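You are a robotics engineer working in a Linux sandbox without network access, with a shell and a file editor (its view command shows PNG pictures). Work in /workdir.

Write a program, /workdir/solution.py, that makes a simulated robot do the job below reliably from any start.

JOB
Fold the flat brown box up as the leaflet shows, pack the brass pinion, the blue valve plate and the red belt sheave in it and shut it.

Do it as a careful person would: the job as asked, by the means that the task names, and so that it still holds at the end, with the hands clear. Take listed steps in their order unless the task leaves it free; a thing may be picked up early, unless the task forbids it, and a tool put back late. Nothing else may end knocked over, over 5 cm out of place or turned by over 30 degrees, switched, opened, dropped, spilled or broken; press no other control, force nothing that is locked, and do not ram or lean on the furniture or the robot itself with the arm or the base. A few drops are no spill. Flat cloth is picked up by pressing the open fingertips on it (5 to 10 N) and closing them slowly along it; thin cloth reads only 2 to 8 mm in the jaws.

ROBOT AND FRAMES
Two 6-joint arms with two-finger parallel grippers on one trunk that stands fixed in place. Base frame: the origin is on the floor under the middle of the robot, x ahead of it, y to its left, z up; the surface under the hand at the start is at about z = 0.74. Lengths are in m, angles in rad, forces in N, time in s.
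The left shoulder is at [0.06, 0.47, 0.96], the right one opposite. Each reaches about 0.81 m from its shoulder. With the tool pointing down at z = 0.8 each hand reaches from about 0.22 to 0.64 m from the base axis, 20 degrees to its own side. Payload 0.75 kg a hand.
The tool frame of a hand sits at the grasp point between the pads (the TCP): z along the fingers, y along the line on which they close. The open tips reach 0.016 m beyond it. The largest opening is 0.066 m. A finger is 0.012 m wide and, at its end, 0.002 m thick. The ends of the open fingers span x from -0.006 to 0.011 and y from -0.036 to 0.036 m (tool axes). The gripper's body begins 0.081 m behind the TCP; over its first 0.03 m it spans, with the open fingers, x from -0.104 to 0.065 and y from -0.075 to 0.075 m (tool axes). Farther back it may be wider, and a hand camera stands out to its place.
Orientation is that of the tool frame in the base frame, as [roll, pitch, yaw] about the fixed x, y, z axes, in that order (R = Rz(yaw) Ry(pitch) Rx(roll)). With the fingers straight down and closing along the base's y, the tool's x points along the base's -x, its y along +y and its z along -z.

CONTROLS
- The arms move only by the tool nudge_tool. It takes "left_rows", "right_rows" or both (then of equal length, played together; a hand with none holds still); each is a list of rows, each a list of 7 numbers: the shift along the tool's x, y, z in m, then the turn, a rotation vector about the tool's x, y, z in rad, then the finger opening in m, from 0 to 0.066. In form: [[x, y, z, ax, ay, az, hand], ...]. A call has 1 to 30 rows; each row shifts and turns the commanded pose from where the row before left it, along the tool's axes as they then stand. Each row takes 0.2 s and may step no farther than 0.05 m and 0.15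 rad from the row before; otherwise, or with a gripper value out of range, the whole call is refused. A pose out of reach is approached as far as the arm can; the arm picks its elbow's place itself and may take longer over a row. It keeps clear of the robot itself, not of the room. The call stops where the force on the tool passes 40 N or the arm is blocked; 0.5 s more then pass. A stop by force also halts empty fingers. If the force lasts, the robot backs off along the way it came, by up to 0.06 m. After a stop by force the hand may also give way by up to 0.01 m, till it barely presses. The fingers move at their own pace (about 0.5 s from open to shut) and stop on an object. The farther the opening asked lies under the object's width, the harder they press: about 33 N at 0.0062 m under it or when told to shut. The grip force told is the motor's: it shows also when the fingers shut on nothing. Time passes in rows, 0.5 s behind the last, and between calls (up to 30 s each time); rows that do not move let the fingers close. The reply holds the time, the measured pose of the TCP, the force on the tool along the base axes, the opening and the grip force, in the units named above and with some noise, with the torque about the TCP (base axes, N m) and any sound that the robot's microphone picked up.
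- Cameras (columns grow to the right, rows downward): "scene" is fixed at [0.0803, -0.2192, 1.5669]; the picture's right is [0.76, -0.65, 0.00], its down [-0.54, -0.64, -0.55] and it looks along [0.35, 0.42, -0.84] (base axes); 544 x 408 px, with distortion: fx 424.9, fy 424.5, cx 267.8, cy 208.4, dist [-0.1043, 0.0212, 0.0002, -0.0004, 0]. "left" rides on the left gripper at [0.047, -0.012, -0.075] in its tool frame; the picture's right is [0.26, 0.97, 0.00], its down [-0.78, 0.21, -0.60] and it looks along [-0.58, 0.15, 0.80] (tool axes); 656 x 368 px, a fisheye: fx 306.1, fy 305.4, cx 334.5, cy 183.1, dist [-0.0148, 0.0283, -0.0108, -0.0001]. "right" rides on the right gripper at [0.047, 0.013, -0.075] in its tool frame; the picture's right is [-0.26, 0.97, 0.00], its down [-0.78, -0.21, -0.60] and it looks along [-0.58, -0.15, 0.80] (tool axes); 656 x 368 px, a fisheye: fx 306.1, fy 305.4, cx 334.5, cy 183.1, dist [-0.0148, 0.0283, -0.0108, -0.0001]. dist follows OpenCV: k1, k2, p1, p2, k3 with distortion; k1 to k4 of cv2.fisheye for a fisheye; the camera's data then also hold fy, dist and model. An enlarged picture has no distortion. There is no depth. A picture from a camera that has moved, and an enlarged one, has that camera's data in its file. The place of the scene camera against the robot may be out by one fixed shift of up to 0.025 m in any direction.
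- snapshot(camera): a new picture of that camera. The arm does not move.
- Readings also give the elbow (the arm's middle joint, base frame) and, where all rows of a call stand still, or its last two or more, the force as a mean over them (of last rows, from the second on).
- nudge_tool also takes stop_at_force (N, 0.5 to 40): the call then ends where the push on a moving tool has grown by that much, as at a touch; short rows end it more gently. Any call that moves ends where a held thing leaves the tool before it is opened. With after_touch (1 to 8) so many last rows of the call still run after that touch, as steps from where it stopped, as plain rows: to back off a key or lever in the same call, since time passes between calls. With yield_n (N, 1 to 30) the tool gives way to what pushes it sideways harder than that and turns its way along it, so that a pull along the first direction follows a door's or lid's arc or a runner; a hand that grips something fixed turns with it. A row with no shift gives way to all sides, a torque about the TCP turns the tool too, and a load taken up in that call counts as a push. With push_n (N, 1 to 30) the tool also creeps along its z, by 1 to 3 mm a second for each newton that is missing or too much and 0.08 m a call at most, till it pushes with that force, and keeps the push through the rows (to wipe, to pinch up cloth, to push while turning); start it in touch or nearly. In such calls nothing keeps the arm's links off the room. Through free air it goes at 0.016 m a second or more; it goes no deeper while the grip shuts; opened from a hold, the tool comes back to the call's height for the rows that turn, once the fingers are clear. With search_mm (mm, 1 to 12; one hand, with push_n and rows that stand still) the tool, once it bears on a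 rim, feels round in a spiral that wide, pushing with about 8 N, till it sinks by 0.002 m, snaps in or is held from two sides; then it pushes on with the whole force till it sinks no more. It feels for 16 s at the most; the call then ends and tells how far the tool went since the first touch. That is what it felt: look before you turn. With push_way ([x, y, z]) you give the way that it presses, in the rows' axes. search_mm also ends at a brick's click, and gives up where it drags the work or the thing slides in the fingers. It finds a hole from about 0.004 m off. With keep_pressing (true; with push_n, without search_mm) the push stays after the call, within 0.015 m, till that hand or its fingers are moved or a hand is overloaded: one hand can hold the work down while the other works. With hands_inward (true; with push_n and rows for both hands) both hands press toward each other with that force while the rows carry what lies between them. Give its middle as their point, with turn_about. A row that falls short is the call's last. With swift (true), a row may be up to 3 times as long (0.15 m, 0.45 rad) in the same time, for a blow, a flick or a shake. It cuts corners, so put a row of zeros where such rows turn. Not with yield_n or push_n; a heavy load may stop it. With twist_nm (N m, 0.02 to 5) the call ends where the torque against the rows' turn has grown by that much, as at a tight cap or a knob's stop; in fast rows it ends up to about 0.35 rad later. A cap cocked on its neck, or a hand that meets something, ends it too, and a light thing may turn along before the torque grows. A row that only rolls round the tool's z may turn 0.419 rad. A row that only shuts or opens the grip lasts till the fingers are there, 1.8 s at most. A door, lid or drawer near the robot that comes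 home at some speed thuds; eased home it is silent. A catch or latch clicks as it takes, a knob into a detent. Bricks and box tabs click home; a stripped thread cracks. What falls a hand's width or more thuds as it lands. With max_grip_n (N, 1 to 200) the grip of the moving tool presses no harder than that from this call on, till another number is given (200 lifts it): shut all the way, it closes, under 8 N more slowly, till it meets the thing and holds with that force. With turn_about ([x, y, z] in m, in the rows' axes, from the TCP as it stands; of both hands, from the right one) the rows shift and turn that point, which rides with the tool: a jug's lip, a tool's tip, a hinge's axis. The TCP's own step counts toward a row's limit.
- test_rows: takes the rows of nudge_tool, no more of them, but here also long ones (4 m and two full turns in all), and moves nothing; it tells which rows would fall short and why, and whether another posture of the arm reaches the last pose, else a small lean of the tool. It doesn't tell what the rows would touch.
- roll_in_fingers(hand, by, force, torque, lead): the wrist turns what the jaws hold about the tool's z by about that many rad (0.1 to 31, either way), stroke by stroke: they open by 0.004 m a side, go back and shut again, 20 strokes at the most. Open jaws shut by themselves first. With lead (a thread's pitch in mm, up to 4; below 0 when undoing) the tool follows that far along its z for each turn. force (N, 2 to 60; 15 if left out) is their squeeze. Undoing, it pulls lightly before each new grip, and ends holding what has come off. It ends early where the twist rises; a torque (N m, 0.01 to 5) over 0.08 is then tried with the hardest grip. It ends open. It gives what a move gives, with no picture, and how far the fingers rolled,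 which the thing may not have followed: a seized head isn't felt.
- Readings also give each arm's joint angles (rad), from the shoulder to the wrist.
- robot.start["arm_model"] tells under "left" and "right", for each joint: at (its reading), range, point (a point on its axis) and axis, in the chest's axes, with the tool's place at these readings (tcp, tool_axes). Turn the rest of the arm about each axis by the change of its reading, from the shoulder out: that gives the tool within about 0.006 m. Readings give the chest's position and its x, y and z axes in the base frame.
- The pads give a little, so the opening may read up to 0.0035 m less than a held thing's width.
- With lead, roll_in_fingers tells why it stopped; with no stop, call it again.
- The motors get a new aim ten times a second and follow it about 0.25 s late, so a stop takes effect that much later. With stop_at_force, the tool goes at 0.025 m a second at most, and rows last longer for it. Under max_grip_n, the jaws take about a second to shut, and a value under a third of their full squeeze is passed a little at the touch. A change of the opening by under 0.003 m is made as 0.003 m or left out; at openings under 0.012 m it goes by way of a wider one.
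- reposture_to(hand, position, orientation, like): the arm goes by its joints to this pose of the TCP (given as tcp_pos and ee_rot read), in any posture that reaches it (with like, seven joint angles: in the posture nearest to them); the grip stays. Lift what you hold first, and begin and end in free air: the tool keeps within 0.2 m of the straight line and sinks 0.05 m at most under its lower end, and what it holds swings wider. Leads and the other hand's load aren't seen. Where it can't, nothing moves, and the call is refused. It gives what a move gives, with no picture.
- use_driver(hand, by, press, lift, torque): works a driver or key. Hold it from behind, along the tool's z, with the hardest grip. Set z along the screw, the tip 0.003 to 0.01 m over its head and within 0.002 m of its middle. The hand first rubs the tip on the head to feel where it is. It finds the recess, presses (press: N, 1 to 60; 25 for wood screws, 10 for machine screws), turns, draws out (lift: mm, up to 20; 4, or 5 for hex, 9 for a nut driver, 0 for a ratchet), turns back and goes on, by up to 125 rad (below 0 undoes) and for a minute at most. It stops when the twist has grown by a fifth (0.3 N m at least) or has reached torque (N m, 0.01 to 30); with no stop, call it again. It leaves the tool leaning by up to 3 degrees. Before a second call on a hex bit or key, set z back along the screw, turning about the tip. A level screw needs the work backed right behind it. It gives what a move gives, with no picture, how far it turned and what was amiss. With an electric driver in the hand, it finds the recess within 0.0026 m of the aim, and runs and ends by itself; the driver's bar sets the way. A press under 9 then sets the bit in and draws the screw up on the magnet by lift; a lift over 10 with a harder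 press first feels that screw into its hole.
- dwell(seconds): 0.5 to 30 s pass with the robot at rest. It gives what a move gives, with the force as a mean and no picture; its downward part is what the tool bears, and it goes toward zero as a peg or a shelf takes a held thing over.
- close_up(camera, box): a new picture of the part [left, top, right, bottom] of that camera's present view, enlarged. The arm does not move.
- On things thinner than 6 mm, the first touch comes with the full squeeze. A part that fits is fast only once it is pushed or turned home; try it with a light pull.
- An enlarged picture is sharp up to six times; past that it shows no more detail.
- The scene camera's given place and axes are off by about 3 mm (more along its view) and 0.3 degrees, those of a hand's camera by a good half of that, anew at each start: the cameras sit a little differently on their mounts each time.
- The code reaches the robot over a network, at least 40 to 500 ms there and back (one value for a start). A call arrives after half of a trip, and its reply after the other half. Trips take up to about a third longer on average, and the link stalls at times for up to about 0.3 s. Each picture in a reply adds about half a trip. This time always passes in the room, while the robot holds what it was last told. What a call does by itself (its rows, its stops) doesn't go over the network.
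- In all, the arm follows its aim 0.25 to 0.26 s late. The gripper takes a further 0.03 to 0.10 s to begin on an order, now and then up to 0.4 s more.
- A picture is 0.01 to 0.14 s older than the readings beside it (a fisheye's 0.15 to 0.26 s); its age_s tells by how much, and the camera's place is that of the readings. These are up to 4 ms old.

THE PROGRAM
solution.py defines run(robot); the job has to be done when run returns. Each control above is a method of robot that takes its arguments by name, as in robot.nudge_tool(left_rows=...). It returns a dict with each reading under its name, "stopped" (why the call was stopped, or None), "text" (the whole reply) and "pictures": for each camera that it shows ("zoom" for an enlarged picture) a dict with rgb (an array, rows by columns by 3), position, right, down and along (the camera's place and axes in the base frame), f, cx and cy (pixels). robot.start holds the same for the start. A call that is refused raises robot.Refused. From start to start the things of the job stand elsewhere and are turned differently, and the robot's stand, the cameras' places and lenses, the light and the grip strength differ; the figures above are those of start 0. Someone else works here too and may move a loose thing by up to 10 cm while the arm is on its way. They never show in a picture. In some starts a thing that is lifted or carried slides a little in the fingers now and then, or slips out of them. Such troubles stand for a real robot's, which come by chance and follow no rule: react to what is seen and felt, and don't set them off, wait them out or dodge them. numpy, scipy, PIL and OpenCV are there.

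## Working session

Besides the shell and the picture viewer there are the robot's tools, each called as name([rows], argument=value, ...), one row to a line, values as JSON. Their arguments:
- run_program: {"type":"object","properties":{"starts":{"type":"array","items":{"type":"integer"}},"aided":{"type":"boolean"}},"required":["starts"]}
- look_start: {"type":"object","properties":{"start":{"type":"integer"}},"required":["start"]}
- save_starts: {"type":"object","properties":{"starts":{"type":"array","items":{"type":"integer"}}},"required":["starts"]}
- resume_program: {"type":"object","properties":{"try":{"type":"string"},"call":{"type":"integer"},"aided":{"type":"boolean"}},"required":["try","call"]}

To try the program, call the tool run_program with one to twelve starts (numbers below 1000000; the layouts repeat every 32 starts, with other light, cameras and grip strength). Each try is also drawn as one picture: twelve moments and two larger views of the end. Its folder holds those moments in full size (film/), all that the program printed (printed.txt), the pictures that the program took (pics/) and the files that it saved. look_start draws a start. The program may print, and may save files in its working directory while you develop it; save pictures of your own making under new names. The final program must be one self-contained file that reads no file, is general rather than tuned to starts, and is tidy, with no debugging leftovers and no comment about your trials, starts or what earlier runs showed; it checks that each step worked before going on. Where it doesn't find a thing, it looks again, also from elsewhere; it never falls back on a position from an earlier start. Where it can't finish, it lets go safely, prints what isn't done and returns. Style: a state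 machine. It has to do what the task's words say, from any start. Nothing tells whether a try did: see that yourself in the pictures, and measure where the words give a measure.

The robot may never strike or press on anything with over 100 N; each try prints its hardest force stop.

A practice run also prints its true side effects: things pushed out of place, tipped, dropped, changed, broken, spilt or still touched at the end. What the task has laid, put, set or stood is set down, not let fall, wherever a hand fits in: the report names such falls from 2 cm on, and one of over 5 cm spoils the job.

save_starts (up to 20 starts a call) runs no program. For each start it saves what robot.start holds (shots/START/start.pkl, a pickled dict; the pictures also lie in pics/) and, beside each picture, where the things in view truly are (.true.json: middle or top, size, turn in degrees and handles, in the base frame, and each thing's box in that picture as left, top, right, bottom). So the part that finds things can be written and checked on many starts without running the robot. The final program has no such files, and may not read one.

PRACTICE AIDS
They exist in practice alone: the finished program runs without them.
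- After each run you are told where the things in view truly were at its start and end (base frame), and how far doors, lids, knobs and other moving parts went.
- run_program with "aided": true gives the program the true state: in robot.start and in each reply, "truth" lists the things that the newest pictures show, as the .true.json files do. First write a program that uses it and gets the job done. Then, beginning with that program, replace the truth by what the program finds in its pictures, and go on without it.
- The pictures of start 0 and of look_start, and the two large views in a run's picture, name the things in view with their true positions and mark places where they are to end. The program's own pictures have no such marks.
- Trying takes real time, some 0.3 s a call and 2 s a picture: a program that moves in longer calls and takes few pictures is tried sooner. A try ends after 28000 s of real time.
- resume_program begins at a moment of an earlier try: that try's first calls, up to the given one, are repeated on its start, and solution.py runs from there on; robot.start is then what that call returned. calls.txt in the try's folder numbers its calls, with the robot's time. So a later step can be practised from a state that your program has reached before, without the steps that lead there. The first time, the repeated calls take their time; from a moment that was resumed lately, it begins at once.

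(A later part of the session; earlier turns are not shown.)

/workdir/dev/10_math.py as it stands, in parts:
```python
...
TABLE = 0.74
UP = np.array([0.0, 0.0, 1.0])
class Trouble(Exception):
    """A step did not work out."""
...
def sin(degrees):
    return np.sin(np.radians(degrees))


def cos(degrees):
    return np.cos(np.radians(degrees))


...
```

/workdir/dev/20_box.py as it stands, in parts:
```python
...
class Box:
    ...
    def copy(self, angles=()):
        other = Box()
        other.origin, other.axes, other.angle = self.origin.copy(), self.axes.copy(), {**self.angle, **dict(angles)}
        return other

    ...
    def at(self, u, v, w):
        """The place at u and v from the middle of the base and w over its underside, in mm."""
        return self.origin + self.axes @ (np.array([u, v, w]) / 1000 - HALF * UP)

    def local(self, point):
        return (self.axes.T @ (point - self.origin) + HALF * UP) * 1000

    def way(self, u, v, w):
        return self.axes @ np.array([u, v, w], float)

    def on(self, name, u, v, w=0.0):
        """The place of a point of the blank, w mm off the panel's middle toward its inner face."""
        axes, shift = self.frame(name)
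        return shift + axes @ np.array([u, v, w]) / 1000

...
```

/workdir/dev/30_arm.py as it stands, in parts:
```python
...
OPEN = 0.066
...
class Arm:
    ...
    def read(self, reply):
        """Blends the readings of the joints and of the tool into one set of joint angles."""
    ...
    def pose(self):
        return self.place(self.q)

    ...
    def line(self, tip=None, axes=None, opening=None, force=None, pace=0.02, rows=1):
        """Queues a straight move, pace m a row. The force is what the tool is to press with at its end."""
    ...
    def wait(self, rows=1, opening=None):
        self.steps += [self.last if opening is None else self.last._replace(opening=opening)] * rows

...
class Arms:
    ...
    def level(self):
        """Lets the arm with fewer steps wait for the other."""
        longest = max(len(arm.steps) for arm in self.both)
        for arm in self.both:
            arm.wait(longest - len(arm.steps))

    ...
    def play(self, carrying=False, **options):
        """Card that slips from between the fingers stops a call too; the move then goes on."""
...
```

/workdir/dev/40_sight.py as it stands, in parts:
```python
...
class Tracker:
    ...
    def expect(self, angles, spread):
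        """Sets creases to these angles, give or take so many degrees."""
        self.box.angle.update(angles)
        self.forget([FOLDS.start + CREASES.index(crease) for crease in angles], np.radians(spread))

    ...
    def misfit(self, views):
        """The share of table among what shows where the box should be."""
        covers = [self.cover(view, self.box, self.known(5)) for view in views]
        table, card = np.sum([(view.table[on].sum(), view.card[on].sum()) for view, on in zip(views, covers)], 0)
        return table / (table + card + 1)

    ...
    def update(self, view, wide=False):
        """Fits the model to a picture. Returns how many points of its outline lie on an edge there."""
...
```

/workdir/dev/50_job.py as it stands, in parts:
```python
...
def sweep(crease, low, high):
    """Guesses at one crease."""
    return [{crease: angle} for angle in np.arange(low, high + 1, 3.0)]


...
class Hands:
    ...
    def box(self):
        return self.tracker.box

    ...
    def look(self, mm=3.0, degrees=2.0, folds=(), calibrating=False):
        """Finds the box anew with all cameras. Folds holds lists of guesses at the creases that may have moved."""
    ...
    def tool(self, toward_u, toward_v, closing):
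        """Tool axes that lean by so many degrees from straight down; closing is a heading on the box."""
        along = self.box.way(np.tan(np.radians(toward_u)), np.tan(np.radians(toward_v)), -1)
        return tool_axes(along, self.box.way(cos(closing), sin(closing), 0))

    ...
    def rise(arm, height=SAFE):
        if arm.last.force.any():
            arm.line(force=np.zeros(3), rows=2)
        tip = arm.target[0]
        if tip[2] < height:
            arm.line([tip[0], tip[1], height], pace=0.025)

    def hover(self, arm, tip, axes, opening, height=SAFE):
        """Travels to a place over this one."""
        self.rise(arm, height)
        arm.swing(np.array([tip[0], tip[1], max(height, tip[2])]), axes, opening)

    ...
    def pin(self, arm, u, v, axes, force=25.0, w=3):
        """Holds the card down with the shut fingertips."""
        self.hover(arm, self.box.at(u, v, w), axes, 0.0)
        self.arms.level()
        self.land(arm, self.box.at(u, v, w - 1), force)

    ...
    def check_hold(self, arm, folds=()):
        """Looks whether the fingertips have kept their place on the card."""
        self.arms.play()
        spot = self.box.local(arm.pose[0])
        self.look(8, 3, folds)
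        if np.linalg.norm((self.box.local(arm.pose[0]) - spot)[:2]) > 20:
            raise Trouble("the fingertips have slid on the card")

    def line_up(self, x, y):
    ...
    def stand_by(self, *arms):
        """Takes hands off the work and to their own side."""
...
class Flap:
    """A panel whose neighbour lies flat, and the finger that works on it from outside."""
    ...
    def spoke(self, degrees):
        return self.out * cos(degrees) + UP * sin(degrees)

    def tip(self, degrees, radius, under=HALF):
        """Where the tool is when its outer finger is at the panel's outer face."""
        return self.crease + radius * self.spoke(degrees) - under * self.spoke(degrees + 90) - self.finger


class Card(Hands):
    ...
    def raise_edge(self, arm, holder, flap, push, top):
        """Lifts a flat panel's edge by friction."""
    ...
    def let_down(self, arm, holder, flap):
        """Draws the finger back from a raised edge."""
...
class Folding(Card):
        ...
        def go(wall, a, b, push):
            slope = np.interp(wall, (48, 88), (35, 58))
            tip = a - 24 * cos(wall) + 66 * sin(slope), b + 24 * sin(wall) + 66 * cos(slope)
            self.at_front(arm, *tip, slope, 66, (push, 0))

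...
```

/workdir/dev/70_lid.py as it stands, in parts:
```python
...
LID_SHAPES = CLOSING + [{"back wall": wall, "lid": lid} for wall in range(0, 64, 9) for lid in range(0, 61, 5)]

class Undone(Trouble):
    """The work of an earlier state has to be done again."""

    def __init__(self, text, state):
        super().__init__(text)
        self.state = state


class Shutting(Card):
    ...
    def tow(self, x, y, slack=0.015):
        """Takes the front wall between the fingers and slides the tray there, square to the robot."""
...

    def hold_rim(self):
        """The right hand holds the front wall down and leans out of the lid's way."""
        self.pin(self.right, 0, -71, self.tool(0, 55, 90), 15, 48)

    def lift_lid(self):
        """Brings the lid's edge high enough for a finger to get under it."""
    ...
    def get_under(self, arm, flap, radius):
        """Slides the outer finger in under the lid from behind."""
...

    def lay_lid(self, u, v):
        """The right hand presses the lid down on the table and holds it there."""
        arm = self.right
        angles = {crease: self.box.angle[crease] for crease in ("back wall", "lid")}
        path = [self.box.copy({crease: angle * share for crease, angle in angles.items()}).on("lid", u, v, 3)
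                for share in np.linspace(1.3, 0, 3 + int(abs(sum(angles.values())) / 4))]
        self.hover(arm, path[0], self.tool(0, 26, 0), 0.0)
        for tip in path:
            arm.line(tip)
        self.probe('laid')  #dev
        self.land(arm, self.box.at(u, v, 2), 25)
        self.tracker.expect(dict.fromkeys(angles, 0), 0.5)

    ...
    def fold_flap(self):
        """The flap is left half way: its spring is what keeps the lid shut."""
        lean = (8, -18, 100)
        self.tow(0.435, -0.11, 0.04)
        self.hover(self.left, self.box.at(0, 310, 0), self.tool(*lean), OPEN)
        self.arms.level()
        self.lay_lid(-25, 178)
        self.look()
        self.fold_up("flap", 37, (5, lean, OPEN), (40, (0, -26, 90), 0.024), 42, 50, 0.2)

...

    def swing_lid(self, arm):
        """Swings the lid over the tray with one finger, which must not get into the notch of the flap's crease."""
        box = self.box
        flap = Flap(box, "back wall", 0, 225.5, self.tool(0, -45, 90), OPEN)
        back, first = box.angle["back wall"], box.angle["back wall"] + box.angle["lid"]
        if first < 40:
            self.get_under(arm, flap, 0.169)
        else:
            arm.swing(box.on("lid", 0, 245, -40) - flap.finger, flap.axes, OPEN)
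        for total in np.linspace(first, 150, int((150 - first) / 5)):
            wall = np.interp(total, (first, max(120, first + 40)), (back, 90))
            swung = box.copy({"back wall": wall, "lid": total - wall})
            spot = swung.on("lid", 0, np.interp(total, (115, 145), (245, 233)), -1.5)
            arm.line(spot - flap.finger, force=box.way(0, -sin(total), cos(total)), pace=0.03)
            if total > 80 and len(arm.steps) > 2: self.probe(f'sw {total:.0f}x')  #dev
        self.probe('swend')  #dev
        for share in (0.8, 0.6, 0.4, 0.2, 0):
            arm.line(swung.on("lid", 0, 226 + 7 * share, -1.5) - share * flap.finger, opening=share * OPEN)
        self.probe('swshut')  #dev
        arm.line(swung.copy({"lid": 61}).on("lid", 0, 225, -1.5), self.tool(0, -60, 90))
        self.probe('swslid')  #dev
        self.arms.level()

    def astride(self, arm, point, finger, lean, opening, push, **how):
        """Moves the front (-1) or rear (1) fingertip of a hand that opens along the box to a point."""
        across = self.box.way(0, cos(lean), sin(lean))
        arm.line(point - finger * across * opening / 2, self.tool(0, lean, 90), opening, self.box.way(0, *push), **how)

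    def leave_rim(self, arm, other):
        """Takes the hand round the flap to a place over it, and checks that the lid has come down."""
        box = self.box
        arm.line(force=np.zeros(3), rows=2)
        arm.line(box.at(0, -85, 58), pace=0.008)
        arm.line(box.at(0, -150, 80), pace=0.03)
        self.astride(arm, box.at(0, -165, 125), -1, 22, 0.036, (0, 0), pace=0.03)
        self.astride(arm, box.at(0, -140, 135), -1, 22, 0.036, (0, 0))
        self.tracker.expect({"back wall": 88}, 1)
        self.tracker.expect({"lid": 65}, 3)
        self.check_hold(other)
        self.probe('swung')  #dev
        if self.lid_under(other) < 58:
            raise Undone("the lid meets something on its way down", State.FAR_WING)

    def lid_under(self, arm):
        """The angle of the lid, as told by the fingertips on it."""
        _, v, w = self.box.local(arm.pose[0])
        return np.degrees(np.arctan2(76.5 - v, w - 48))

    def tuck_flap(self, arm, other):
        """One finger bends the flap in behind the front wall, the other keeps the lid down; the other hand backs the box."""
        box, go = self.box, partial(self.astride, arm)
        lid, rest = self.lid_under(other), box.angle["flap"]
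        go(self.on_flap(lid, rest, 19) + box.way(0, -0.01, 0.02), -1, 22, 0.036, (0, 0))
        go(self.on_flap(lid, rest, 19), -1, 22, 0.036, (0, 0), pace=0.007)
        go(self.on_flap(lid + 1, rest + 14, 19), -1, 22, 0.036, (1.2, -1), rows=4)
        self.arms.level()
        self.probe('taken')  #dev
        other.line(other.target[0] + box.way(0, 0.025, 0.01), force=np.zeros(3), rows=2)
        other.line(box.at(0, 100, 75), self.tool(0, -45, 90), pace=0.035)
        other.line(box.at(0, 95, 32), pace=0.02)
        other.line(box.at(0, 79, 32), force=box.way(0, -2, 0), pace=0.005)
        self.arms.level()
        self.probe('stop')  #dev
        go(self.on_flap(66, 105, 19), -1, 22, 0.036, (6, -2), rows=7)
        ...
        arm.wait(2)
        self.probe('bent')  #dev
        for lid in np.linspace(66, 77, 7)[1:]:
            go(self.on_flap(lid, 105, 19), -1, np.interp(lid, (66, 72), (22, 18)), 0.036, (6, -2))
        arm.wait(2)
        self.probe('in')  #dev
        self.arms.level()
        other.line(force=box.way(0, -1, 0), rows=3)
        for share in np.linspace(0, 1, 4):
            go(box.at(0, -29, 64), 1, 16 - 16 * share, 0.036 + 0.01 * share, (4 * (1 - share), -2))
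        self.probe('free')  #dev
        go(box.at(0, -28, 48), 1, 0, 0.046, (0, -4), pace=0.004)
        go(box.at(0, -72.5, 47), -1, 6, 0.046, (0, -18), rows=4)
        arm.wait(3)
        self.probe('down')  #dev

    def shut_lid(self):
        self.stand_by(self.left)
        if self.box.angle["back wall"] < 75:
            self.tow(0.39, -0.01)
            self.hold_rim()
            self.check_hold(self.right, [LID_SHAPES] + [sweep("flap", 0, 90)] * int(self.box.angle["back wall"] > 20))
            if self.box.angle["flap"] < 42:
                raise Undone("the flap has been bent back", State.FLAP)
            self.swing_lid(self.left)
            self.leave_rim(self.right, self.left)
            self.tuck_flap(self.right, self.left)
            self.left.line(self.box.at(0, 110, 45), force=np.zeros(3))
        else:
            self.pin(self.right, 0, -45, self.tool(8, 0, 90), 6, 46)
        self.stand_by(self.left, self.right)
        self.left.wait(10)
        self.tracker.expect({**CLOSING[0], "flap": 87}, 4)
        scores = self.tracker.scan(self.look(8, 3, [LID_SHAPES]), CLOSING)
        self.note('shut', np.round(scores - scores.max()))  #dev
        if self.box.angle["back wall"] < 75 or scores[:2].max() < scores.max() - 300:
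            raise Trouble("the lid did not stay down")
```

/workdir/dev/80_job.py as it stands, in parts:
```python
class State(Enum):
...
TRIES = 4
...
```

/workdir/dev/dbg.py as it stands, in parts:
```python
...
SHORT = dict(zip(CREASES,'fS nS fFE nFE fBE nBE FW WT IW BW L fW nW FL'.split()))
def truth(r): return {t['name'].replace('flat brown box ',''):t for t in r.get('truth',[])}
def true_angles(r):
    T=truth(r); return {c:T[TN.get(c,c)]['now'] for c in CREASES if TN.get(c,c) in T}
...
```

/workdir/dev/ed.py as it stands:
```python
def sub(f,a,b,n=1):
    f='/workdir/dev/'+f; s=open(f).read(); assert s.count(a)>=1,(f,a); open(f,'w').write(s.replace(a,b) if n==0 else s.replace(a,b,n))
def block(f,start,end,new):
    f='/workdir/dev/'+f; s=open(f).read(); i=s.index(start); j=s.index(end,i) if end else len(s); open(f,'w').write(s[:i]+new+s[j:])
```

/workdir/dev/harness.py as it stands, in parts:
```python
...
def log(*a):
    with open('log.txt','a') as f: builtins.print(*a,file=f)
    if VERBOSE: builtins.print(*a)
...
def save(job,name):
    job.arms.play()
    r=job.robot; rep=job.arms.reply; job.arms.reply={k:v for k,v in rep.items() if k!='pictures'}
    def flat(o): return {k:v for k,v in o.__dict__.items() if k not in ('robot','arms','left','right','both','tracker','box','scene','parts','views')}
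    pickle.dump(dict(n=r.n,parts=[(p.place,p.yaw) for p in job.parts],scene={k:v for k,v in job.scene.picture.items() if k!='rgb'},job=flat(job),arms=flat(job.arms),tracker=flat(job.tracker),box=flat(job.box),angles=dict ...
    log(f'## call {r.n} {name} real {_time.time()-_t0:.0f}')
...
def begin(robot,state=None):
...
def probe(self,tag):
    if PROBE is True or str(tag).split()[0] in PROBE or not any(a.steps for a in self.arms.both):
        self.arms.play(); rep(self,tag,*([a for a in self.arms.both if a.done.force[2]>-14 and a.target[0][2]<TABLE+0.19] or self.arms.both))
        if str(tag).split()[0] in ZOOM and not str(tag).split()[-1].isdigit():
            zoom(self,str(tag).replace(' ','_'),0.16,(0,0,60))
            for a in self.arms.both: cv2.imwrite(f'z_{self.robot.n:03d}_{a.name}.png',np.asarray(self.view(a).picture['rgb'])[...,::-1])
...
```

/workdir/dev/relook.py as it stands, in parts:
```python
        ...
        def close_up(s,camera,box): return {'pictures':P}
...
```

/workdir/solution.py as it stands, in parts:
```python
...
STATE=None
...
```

View /tmp/m.png

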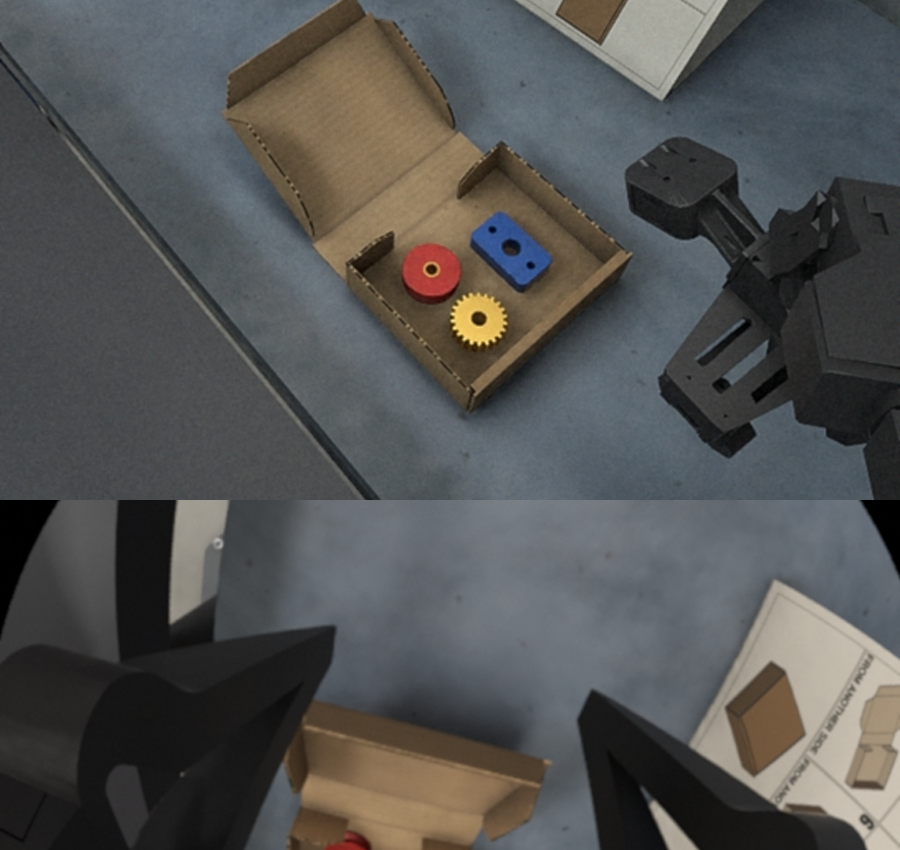

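```bash
cd /workdir; diff dev/old/c9/50_job.py dev/50_job.py | grep -iE "ear|side" | cut -c1-170; dev/mk runs/091_start0/state_144_BACK_WALL.pkl <<'E'
PROBE=[]; TRIES=1
def fine(j,tag):
    j.arms.play(); r=j.robot.close_up(camera='scene',box=[120,60,440,300]); A=true_angles(r); B=truth(r).get('flat brown box',{})
    log(tag,' '.join(f"{SHORT[c]}={A[c]:.1f}" for c in ('far side','near side','far back ear','near back ear','back wall','lid') if c in A),B.get('centre'),B.get('tilt'),np.round(j.box.local(j.left.pose[0])))
def run(robot):
    j=begin(robot,STATE); self=j; arm=j.left
    self.stand_by(arm); self.tow(0.39,-0.01); fine(j,'towed'); self.lift_lid(); fine(j,'lifted'); self.hold_rim(); fine(j,'held')
    flap = Flap(self.box, "back wall", 0, 225.5, self.tool(0, -45, 90), OPEN)
    self.get_under(arm, flap, 0.204); fine(j,'under'); save(j,'UNDER')
    for degrees in np.r_[3:20:3, 20:113:4]:
        arm.line(flap.tip(degrees, 0.2), force=1.2 * flap.spoke(degrees + 90), pace=0.03)
        if degrees in (12,24,36,48,64,80,96,112): fine(j,degrees)
E
```

```text
<             ears = [(ear, -60, 30) for ear in CREASES if PANELS[ear][0] == name]
<             for ear, _, _ in ears:
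<                 self.tracker.expect(ear, -20, 12)
<             self.look(folds=[(name, 0, 120)] + ears)
>             ears = [ear for ear in CREASES if PANELS[ear][0] == name]
>             self.box.angle.update({name: goal, **dict.fromkeys(ears, -20)})
>             self.look(folds=[sweep(name, 0, 120)] + [sweep(ear, -60, 30) for ear in ears])
<         self.tracker.expect(side, self.box.angle[side] - 4, 5)
>         self.tracker.expect({name: 90, side: self.box.angle[side] - 4}, 5)
<         ears = [(f"{side} {end} ear", -45, 90) for side in ("near", "far")]
>         ears = [f"{side} {end} ear" for side in ("near", "far")]
<             self.check_hold(holder, ears)
<             out = [name for name, _, _ in ears if self.box.angle[name] < 30]
<             for name in {name for name, _, _ in ears}.difference(out):
>             self.check_hold(holder, [sweep(ear, -45, 90) for ear in ears])
>             out = [ear for ear in ears if self.box.angle[ear] < 30]
>             self.tracker.expect({ear: 90 for ear in ears if ear not in out}, 2)
<         self.tracker.expect(SIDES[sign] + " side", 89, 3)
>         self.tracker.expect({SIDES[sign] + " side": 89}, 3)
<         for sign in SIDES if self.box.angle["front wall"] < 30 else ():
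<             self.square_side(arm, sign)
>             for sign in SIDES:
>                 self.square_side(arm, sign)
```

resume_program(try="091_start0", call=144, aided=true)

```text
start 0: the program ran to its end; ended at 357 s after 43 calls; force stops 0; side effects: sb box roll is still touched; sb box flap is still touched; picture: runs/092_start0/film.png
truly, at the start (base frame, m): flat brown box middle [0.436, 0.18, 0.741], turned 21.0 degrees; brass pinion middle [0.35, -0.041, 0.749], turned -85.0 degrees; flat brown box inside top [0.436, 0.182, 0.743], turned 21.0 degrees; blue valve plate middle [0.382, -0.143, 0.749], turned -67.0 degrees; red belt sheave middle [0.464, -0.098, 0.749], turned -1.0 degrees; flat brown box left side middle [0.33, 0.139, 0.741], turned to 0.0 degrees (shut 90.0, open 0.0); flat brown box left back ear middle [0.294, 0.231, 0.741], turned to 0.0 degrees (shut 90.0, open 0.0); flat brown box left front ear middle [0.366, 0.044, 0.741], turned to -0.0 degrees (shut 90.0, open 0.0); flat brown box back wall middle [0.401, 0.273, 0.741], turned to -0.0 degrees (shut 90.0, open 0.0); flat brown box front wall middle [0.472, 0.087, 0.741], turned to -0.0 degrees (shut 90.0, open 0.0); flat brown box wall top middle [0.481, 0.063, 0.741], turned to -0.0 degrees (shut 90.0, open 0.0); flat brown box left lid wing middle [0.269, 0.326, 0.741], turned to 0.0 degrees (shut 90.0, open 0.0); flat brown box inner wall middle [0.49, 0.039, 0.741], turned to 0.0 degrees (shut 90.0, open 0.0); flat brown box lid middle [0.367, 0.36, 0.741], turned to 0.0 degrees (shut 90.0, open 0.0); flat brown box right side middle [0.543, 0.221, 0.741], turned to 0.0 degrees (shut 90.0, open 0.0); flat brown box right back ear middle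 [0.507, 0.313, 0.741], turned to 0.0 degrees (shut 90.0, open 0.0)
truly, at the end (base frame, m): flat brown box middle [0.388, -0.007, 0.744], turned 0.0 degrees; brass pinion middle [0.434, -0.307, 0.749], turned -119.0 degrees; flat brown box inside top [0.388, -0.006, 0.745], turned 0.0 degrees; blue valve plate middle [0.375, -0.228, 0.749], turned -144.0 degrees; red belt sheave middle [0.496, -0.229, 0.749], turned -15.0 degrees; flat brown box wall top middle [0.388, -0.082, 0.787], turned to 88.6 degrees (shut 90.0, open 0.0); flat brown box front wall middle [0.388, -0.085, 0.764], turned to 89.4 degrees (shut 90.0, open 0.0); flat brown box lid flap middle [0.388, -0.006, 0.928], turned to 1.0 degrees (shut 90.0, open 0.0); flat brown box inner wall middle [0.388, -0.078, 0.765], turned to 90.5 degrees (shut 90.0, open 0.0); flat brown box right front ear middle [0.451, -0.081, 0.763], turned to 89.8 degrees (shut 90.0, open 0.0); flat brown box lid middle [0.388, 0.041, 0.851], turned to 43.4 degrees (shut 90.0, open 0.0); flat brown box right side middle [0.479, -0.008, 0.767], turned to 91.5 degrees (shut 90.0, open 0.0); flat brown box left side middle [0.296, -0.008, 0.767], turned to 89.2 degrees (shut 90.0, open 0.0); flat brown box right lid wing middle [0.492, 0.04, 0.854], turned to 0.1 degrees (shut 90.0, open 0.0); flat brown box left lid wing middle [0.284, 0.039, 0.854], turned to 0.1 degrees (shut 90.0, open 0.0); flat brown box back wall middle [0.388, 0.074, 0.768], turned to 76.2 degrees (shut 90.0, open 0.0)
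truly, parts that move: flat brown box left side turns from 90 (shut) to 0 (open) degrees: 0 at the start, 0 to 149.3 on the way, 89.2 at the end; flat brown box left back ear turns from 90 (shut) to 0 (open) degrees: 0 at the start, -38.4 to 160.9 on the way, 89.5 at the end; flat brown box left front ear turns from 90 (shut) to 0 (open) degrees: -0 at the start, -38.5 to 163.6 on the way, 89.7 at the end; flat brown box back wall turns from 90 (shut) to 0 (open) degrees: -0 at the start, -0 to 76.2 on the way, 76.2 at the end; flat brown box front wall turns from 90 (shut) to 0 (open) degrees: -0 at the start, -0 to 90.6 on the way, 89.4 at the end; flat brown box wall top turns from 90 (shut) to 0 (open) degrees: -0 at the start, -0.1 to 88.6 on the way, 88.6 at the end; flat brown box left lid wing turns from 90 (shut) to 0 (open) degrees: 0 at the start, 0 to 0.1 on the way, 0.1 at the end; flat brown box inner wall turns from 90 (shut) to 0 (open) degrees: 0 at the start, 0 to 107.7 on the way, 90.5 at the end
```

```bash
cd /workdir; dev/out 092_start0 . 200
```

```text
look 149 [343, 433, 74] m0.00 t=298 d[ 2 -2]0 @[0.38, 0.052]3 WT=84/88 IW=95/91
   wall fS=92 nS=89 fFE=90 nFE=90 fBE=93 nBE=90 FW=90 WT=84 IW=97 @=[0.381, 0.049]3 | r [-2 -76 26] e[-2 -3 -4] F[3 5 3] g8.5
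look 154 [380, 456, 105] m0.00 t=307 d[ 3 -2]0 @[0.387, -0.007]0 nFE=90/86
towed fS=91.5 nS=88.9 fBE=92.6 nBE=89.5 BW=0.0 [0.387, -0.007, 0.742] 0 [ -7. 350. 201.]
look 159 [357, 191, 43] m0.02 t=315 d[ 3 -1]0 @[0.387, -0.007]0
look 165 [389, 192, 46] m0.03 t=332 d[ 2 -2]1 @[0.388, -0.007]0 FW=89/91 BW=-0/6 L=33/0
lifted fS=91.5 nS=88.9 fBE=92.6 nBE=89.5 BW=-0.0 [0.388, -0.007, 0.741] 0 [  5. 284. 128.]
held fS=91.5 nS=88.9 fBE=92.6 nBE=89.5 L=7.3 [0.388, -0.007, 0.742] 0 [  5. 284. 129.]
under fS=91.5 nS=88.9 L=7.3 [0.388, -0.007, 0.742] 0 [ -2. 254.  28.]
## call 171 UNDER real 748
12 fS=91.5 nS=88.9 L=15.9 [0.388, -0.007, 0.742] 0 [ -1. 248.  67.]
24 fS=91.5 nS=88.9 L=21.8 [0.388, -0.007, 0.742] 1 [  1. 236. 107.]
36 fS=91.5 nS=89.0 L=27.6 [0.388, -0.007, 0.744] 2 [  0. 216. 143.]
48 fS=91.5 nS=89.1 L=33.0 [0.388, -0.007, 0.745] 3 [  0. 189. 173.]
64 fS=91.5 nS=89.1 L=40.6 [0.388, -0.007, 0.746] 3 [  0. 144. 203.]
80 fS=91.5 nS=89.2 L=43.4 [0.388, -0.007, 0.746] 3 [  2.  91. 221.]
96 fS=91.5 nS=89.2 L=43.4 [0.388, -0.007, 0.745] 3 [  2.  35. 223.]
112 fS=91.5 nS=89.2 L=43.4 [0.388, -0.007, 0.744] 2 [  3. -19. 209.]
```

```bash
cd /workdir; python3 - <<'E'
exec(open('dev/ed.py').read())
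block('70_lid.py','    def hold_rim','    def lay_lid','''    def astride(self, arm, point, finger, lean, opening, push, **how):
        """Moves the front (-1) or rear (1) fingertip of a hand that opens along the box to a point."""
        across = self.box.way(0, cos(lean), sin(lean))
        arm.line(point - finger * across * opening / 2, self.tool(0, lean, 90), opening, self.box.way(0, *push), **how)

    def lift_lid(self, arm, holder):
        """Brings the lid's edge high enough for a finger to get under it."""
        for _ in range(5):
            if self.box.on("flap", 0, 302)[2] > TABLE + 0.014:
                return
            flap = Flap(self.box, "back wall", 0, 225.5, self.tool(*EDGE_LEAN), OPEN)
            self.raise_edge(arm, holder, flap, 11, 29)
            self.let_down(arm, holder, flap)
            self.look(folds=[sweep("lid", 0, 30)])
        raise Trouble("the lid's edge does not come up")

    def lead_lid(self, arm, slopes, places):
        """Swings the lid up with one finger, which is at these places on it at these slopes.

        While the back wall rises the finger has to move outward, or the lid's crease would buckle instead."""
        box = self.box
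        back, first = box.angle["back wall"], box.angle["back wall"] + box.angle["lid"]
        behind = max(box.local(box.on("flap", 0, v))[1] for v in (265, 302)) + 12 + 20 * sin(first)
        _, v, w = np.maximum(box.local(box.on("lid", 0, np.interp(first, slopes, places), -16)), (0, -100, 5))
        self.hover(arm, box.at(0, behind - 16, w + 45), self.tool(0, -60, 90), OPEN, TABLE + 0.12)
        self.astride(arm, box.at(0, behind, w + 15), 1, -60, OPEN, (0, 0), pace=0.025)
        self.astride(arm, box.at(0, behind, w), 1, -60, OPEN, (0, 0), pace=0.008)
        self.astride(arm, box.at(0, v, w), 1, -60, OPEN, (0, 0), pace=0.01)
        self.probe('under')  #dev
        for slope in np.arange(slopes[-1], first, -4.5)[::-1]:
            wall = np.interp(slope, (first, max(112, first + 40)), (back, 90))
            box.angle.update({"back wall": wall, "lid": slope - wall})
            spot = box.on("lid", 0, np.interp(slope, slopes, places), -1.5)
            self.astride(arm, spot, 1, -60, OPEN, (-1.2 * sin(slope), 1.2 * cos(slope)), pace=0.03)
            if len(arm.steps) > 3: self.probe(f'sw {slope:.0f}x')  #dev

    def raise_back(self):
        """Swings the lid up until the back wall stands against the ears."""
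        arm, holder = self.left, self.right
        self.stand_by(arm)
        self.tow(0.39, -0.01)
        if self.box.on("flap", 0, 302)[2] < TABLE + 0.05:
            self.hover(arm, self.box.at(0, 230, 0), self.tool(*EDGE_LEAN), OPEN)
        self.pin(holder, 0, 0, self.tool(0, 26, 0))
        self.check_hold(holder)
        self.lift_lid(arm, holder)
        self.lead_lid(arm, (30, 90, 112), (276, 289, 289))
        arm.wait(6)
        self.probe('top')  #dev
        for slope, radius in [(slope, 210) for slope in range(100, 39, -10)] + [(35, 260)]:
            self.astride(arm, self.box.at(0, 76.5 + radius * cos(slope), radius * sin(slope)), 1, -60, OPEN, (0, 0), pace=0.045)
        self.arms.level()
        self.rise(holder, TABLE + 0.12)
        self.box.angle.update({"back wall": 38, "lid": 12})
        self.look(folds=[LID_SHAPES])
        if self.box.angle["back wall"] < 15:
            raise Trouble("the back wall did not come up")

''')
sub('70_lid.py','''

class Undone''','''EDGE_LEAN = (8, -18, 100)


class Undone''')
sub('70_lid.py','''        lean = (8, -18, 100)
        self.tow(0.435, -0.11, 0.04)
        self.hover(self.left, self.box.at(0, 310, 0), self.tool(*lean), OPEN)''','''        self.tow(0.435, -0.11, 0.04)
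        self.hover(self.left, self.box.at(0, 310, 0), self.tool(*EDGE_LEAN), OPEN)''')
sub('70_lid.py','(5, lean, OPEN), (40, (0, -26, 90)','(5, EDGE_LEAN, OPEN), (40, (0, -26, 90)')
block('70_lid.py','    def swing_lid','    def lid_under','''    def lower_lid(self, arm, holder):
        """Swings the lid over the tray. The hand on the rim then goes round the flap to a place over it."""
        self.lead_lid(arm, (30, 95, 115, 145), (240, 247, 247, 233))
        self.probe('swend')  #dev
        box = self.box
        for share in (0.8, 0.6, 0.4, 0.2, 0):
            self.astride(arm, box.on("lid", 0, 226 + 7 * share, -1.5), 1, -60, share * OPEN, (-0.5, -0.9))
        self.probe('swshut')  #dev
        self.arms.level()
        holder.line(force=np.zeros(3), rows=2)
        holder.line(box.at(0, -76, 56), pace=0.008)
        holder.line(box.at(0, -150, 80), pace=0.03)
        self.arms.level()
        self.astride(arm, box.copy({"lid": 61}).on("lid", 0, 225, -1.5), 1, -60, 0.0, (-0.5, -0.9), rows=4)
        self.astride(holder, box.at(0, -165, 125), -1, 22, 0.036, (0, 0), pace=0.03)
        self.astride(holder, box.at(0, -140, 135), -1, 22, 0.036, (0, 0))
        self.tracker.expect({"back wall": 88}, 1)
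        self.tracker.expect({"lid": 65}, 3)
        if self.tracker.misfit(self.check_hold(arm)) > 0.12:
            raise Trouble("the lid has slipped off the finger")
        self.probe('swung')  #dev
        if self.lid_under(arm) < 58:
            raise Undone("the lid meets something on its way down", State.FAR_WING)

''')
block('70_lid.py','        for share in np.linspace(0, 1, 4):\n            go(box.at(0, -29, 64)','    def shut_lid','''        for share in np.linspace(0, 1, 4):
            go(box.at(0, -29, 64), 1, 16 - 16 * share, 0.036 + 0.01 * share, (4 * (1 - share), -2))
        self.probe('free')  #dev
        for share in np.linspace(0.2, 1, 5):
            go(box.at(0, -29, 64 - 16 * share), 1, 0, min(0.058, 0.046 + 0.02 * share), (0, -2 - 2 * share))
        arm.line(force=-9 * UP, rows=3)
        arm.wait(3)
        self.probe('down')  #dev

''')
sub('70_lid.py','''            self.hold_rim()
''','''            self.pin(self.right, 0, -63, self.tool(0, 60, 90), 15, 47)
''')
sub('70_lid.py','''            self.swing_lid(self.left)
            self.leave_rim(self.right, self.left)
''','''            self.lower_lid(self.left, self.right)
''')
sub('50_job.py','''        self.look(8, 3, folds)
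        if np.linalg.norm((self.box.local(arm.pose[0]) - spot)[:2]) > 20:
            raise Trouble("the fingertips have slid on the card")
''','''        views = self.look(8, 3, folds)
        if np.linalg.norm((self.box.local(arm.pose[0]) - spot)[:2]) > 20:
            raise Trouble("the fingertips have slid on the card")
        return views
''')
E
head -16 dev/70_lid.py; grep -h -B1 "   swung" runs/091*/log.txt | grep look | cut -c1-110; cat dev/dry.py | head -50
```

```text
CLOSING = [{"back wall": 87, "lid": lid} for lid in range(92, 70, -4)]
LID_SHAPES = CLOSING + [{"back wall": wall, "lid": lid} for wall in range(0, 64, 9) for lid in range(0, 61, 5)]
EDGE_LEAN = (8, -18, 100)


class Undone(Trouble):
    """The work of an earlier state has to be done again."""

    def __init__(self, text, state):
        super().__init__(text)
        self.state = state


class Shutting(Card):
look 283 [255, 0, 23] m0.18 t=594 d[ 3 -2]0 @[0.392, -0.012]0 BW=4/89 L=31/71
look 304 [258, 0, 76] m0.18 t=654 d[ 3 -2]-0 @[0.393, -0.01]1 BW=4/89 L=33/71
look 325 [264, 0, 121] m0.17 t=712 d[ 3 -2]-0 @[0.393, -0.01]1 BW=4/89 L=35/71
look 346 [278, 0, 124] m0.18 t=772 d[ 3 -1]-0 @[0.393, -0.01]1 BW=4/89 L=36/71
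look 287 [307, 51, 172] m0.01 t=646 d[-2 -1]-0 @[0.395, -0.01]0 BW=90/90 L=62/62
look 288 [361, 60, 180] m0.02 t=662 d[ 4 -3]-1 @[0.387, -0.01]0 BW=90/90 L=64/64
look 285 [428, 69, 177] m0.00 t=701 d[-3  4]1 @[0.4, -0.017]-1 BW=90/90 L=62/64
look 292 [420, 54, 186] m0.02 t=695 d[-4  1]-0 @[0.399, -0.014]0 BW=91/91 L=61/61
look 282 [233, 46, 179] m0.01 t=710 d[-2  1]-0 @[0.395, -0.013]0 BW=91/90 L=61/62
look 268 [289, 26, 186] m0.01 t=570 d[ 5 -3]-0 @[0.387, -0.009]0 BW=90/90 L=63/63
look 304 [224, 75, 191] m0.02 t=635 d[0 3]0 @[0.395, -0.015]-1 BW=90/90 L=63/64
# offline walk-through with clearance figures
exec(open('/workdir/dev/load.py').read())
import pickle
class Dry(Job):
    verbose=True
    def look(self,*a,**k): self.arms.play(); return [99]*3
def _play(self,**o):
    import inspect
    who=[f.function for f in inspect.stack()[1:4] if f.function not in ('look','<module>')]
    if not any(a.steps for a in self.both): return
    n=max(len(a.steps) for a in self.both); self.level(); box=self.job.box
    gap=(1e9,0); body={a.name:(1e9,'') for a in self.both}; q3={a.name:9 for a in self.both}; q5=dict(q3); dq=dict.fromkeys(q3,0); xm=dict(q3); xx=dict.fromkeys(q3,0); last=None
    for i,st in enumerate(zip(*[a.steps for a in self.both])):
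        if last is not None and all(np.allclose(s.q,l.q) for s,l in zip(st,last)): continue
        C=[]
        for k,(a,s) in enumerate(zip(self.both,st)):
            c=cloud(*a.place(s.q),s.opening); C.append(np.vstack(c)[::3]); P=c[2][::2]
            g={SHORT.get(k,k):v for k,v in panel_gap(box,P[P[:,2]<TABLE+0.26]).items()} if (P[:,2]<TABLE+0.26).any() else {}; g['table']=(P[:,2].min()-TABLE)*1000
            m=min(g,key=g.get); body[a.name]=min(body[a.name],(g[m],f'{m}@{i}'))
            q3[a.name]=min(q3[a.name],s.q[2]); q5[a.name]=min(q5[a.name],abs(s.q[4])); low=C[-1][C[-1][:,2]<0.875]
            if len(low): xm[a.name]=min(xm[a.name],low[:,0].min()); xx[a.name]=max(xx[a.name],low[:,0].max())
            if last is not None: dq[a.name]=max(dq[a.name],np.abs(s.q-last[k].q).max())
        gap=min(gap,(cKDTree(C[0]).query(C[1])[0].min()*1000,i)); last=st
    print(f"{'/'.join(who[:2]):28s} n={n:3d} gap={gap[0]:.0f}@{gap[1]} "+' | '.join(f"{a.name[0]}: body {body[a.name][0]:.0f} {body[a.name][1]} q3 {q3[a.name]:.2f} q5 {q5[a.name]:.2f} dq {dq[a.name]:.2f} x {xm[a.name]:.2f}..{xx[a.name]:.2f} q456 {np.round(a.steps[-1].q[3:],1)}" for a in self.both))
    for a in self.both: a.done=a.steps[-1]; a.q=a.done.q.copy(); a.opening=a.done.opening; a.steps=[]

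Arms.play=_play
def dry(x,y,yaw=0,angles={}):
    job=Dry(Fake(pickle.load(open('/workdir/shots/8/start.pkl','rb')))); job.arms.job=job; job.tracker.box=Box(x,y,np.radians(yaw)).copy(angles); return job
Dry.probe=lambda s,t:None
Dry.note=Dry.found=lambda s,*a:None
```

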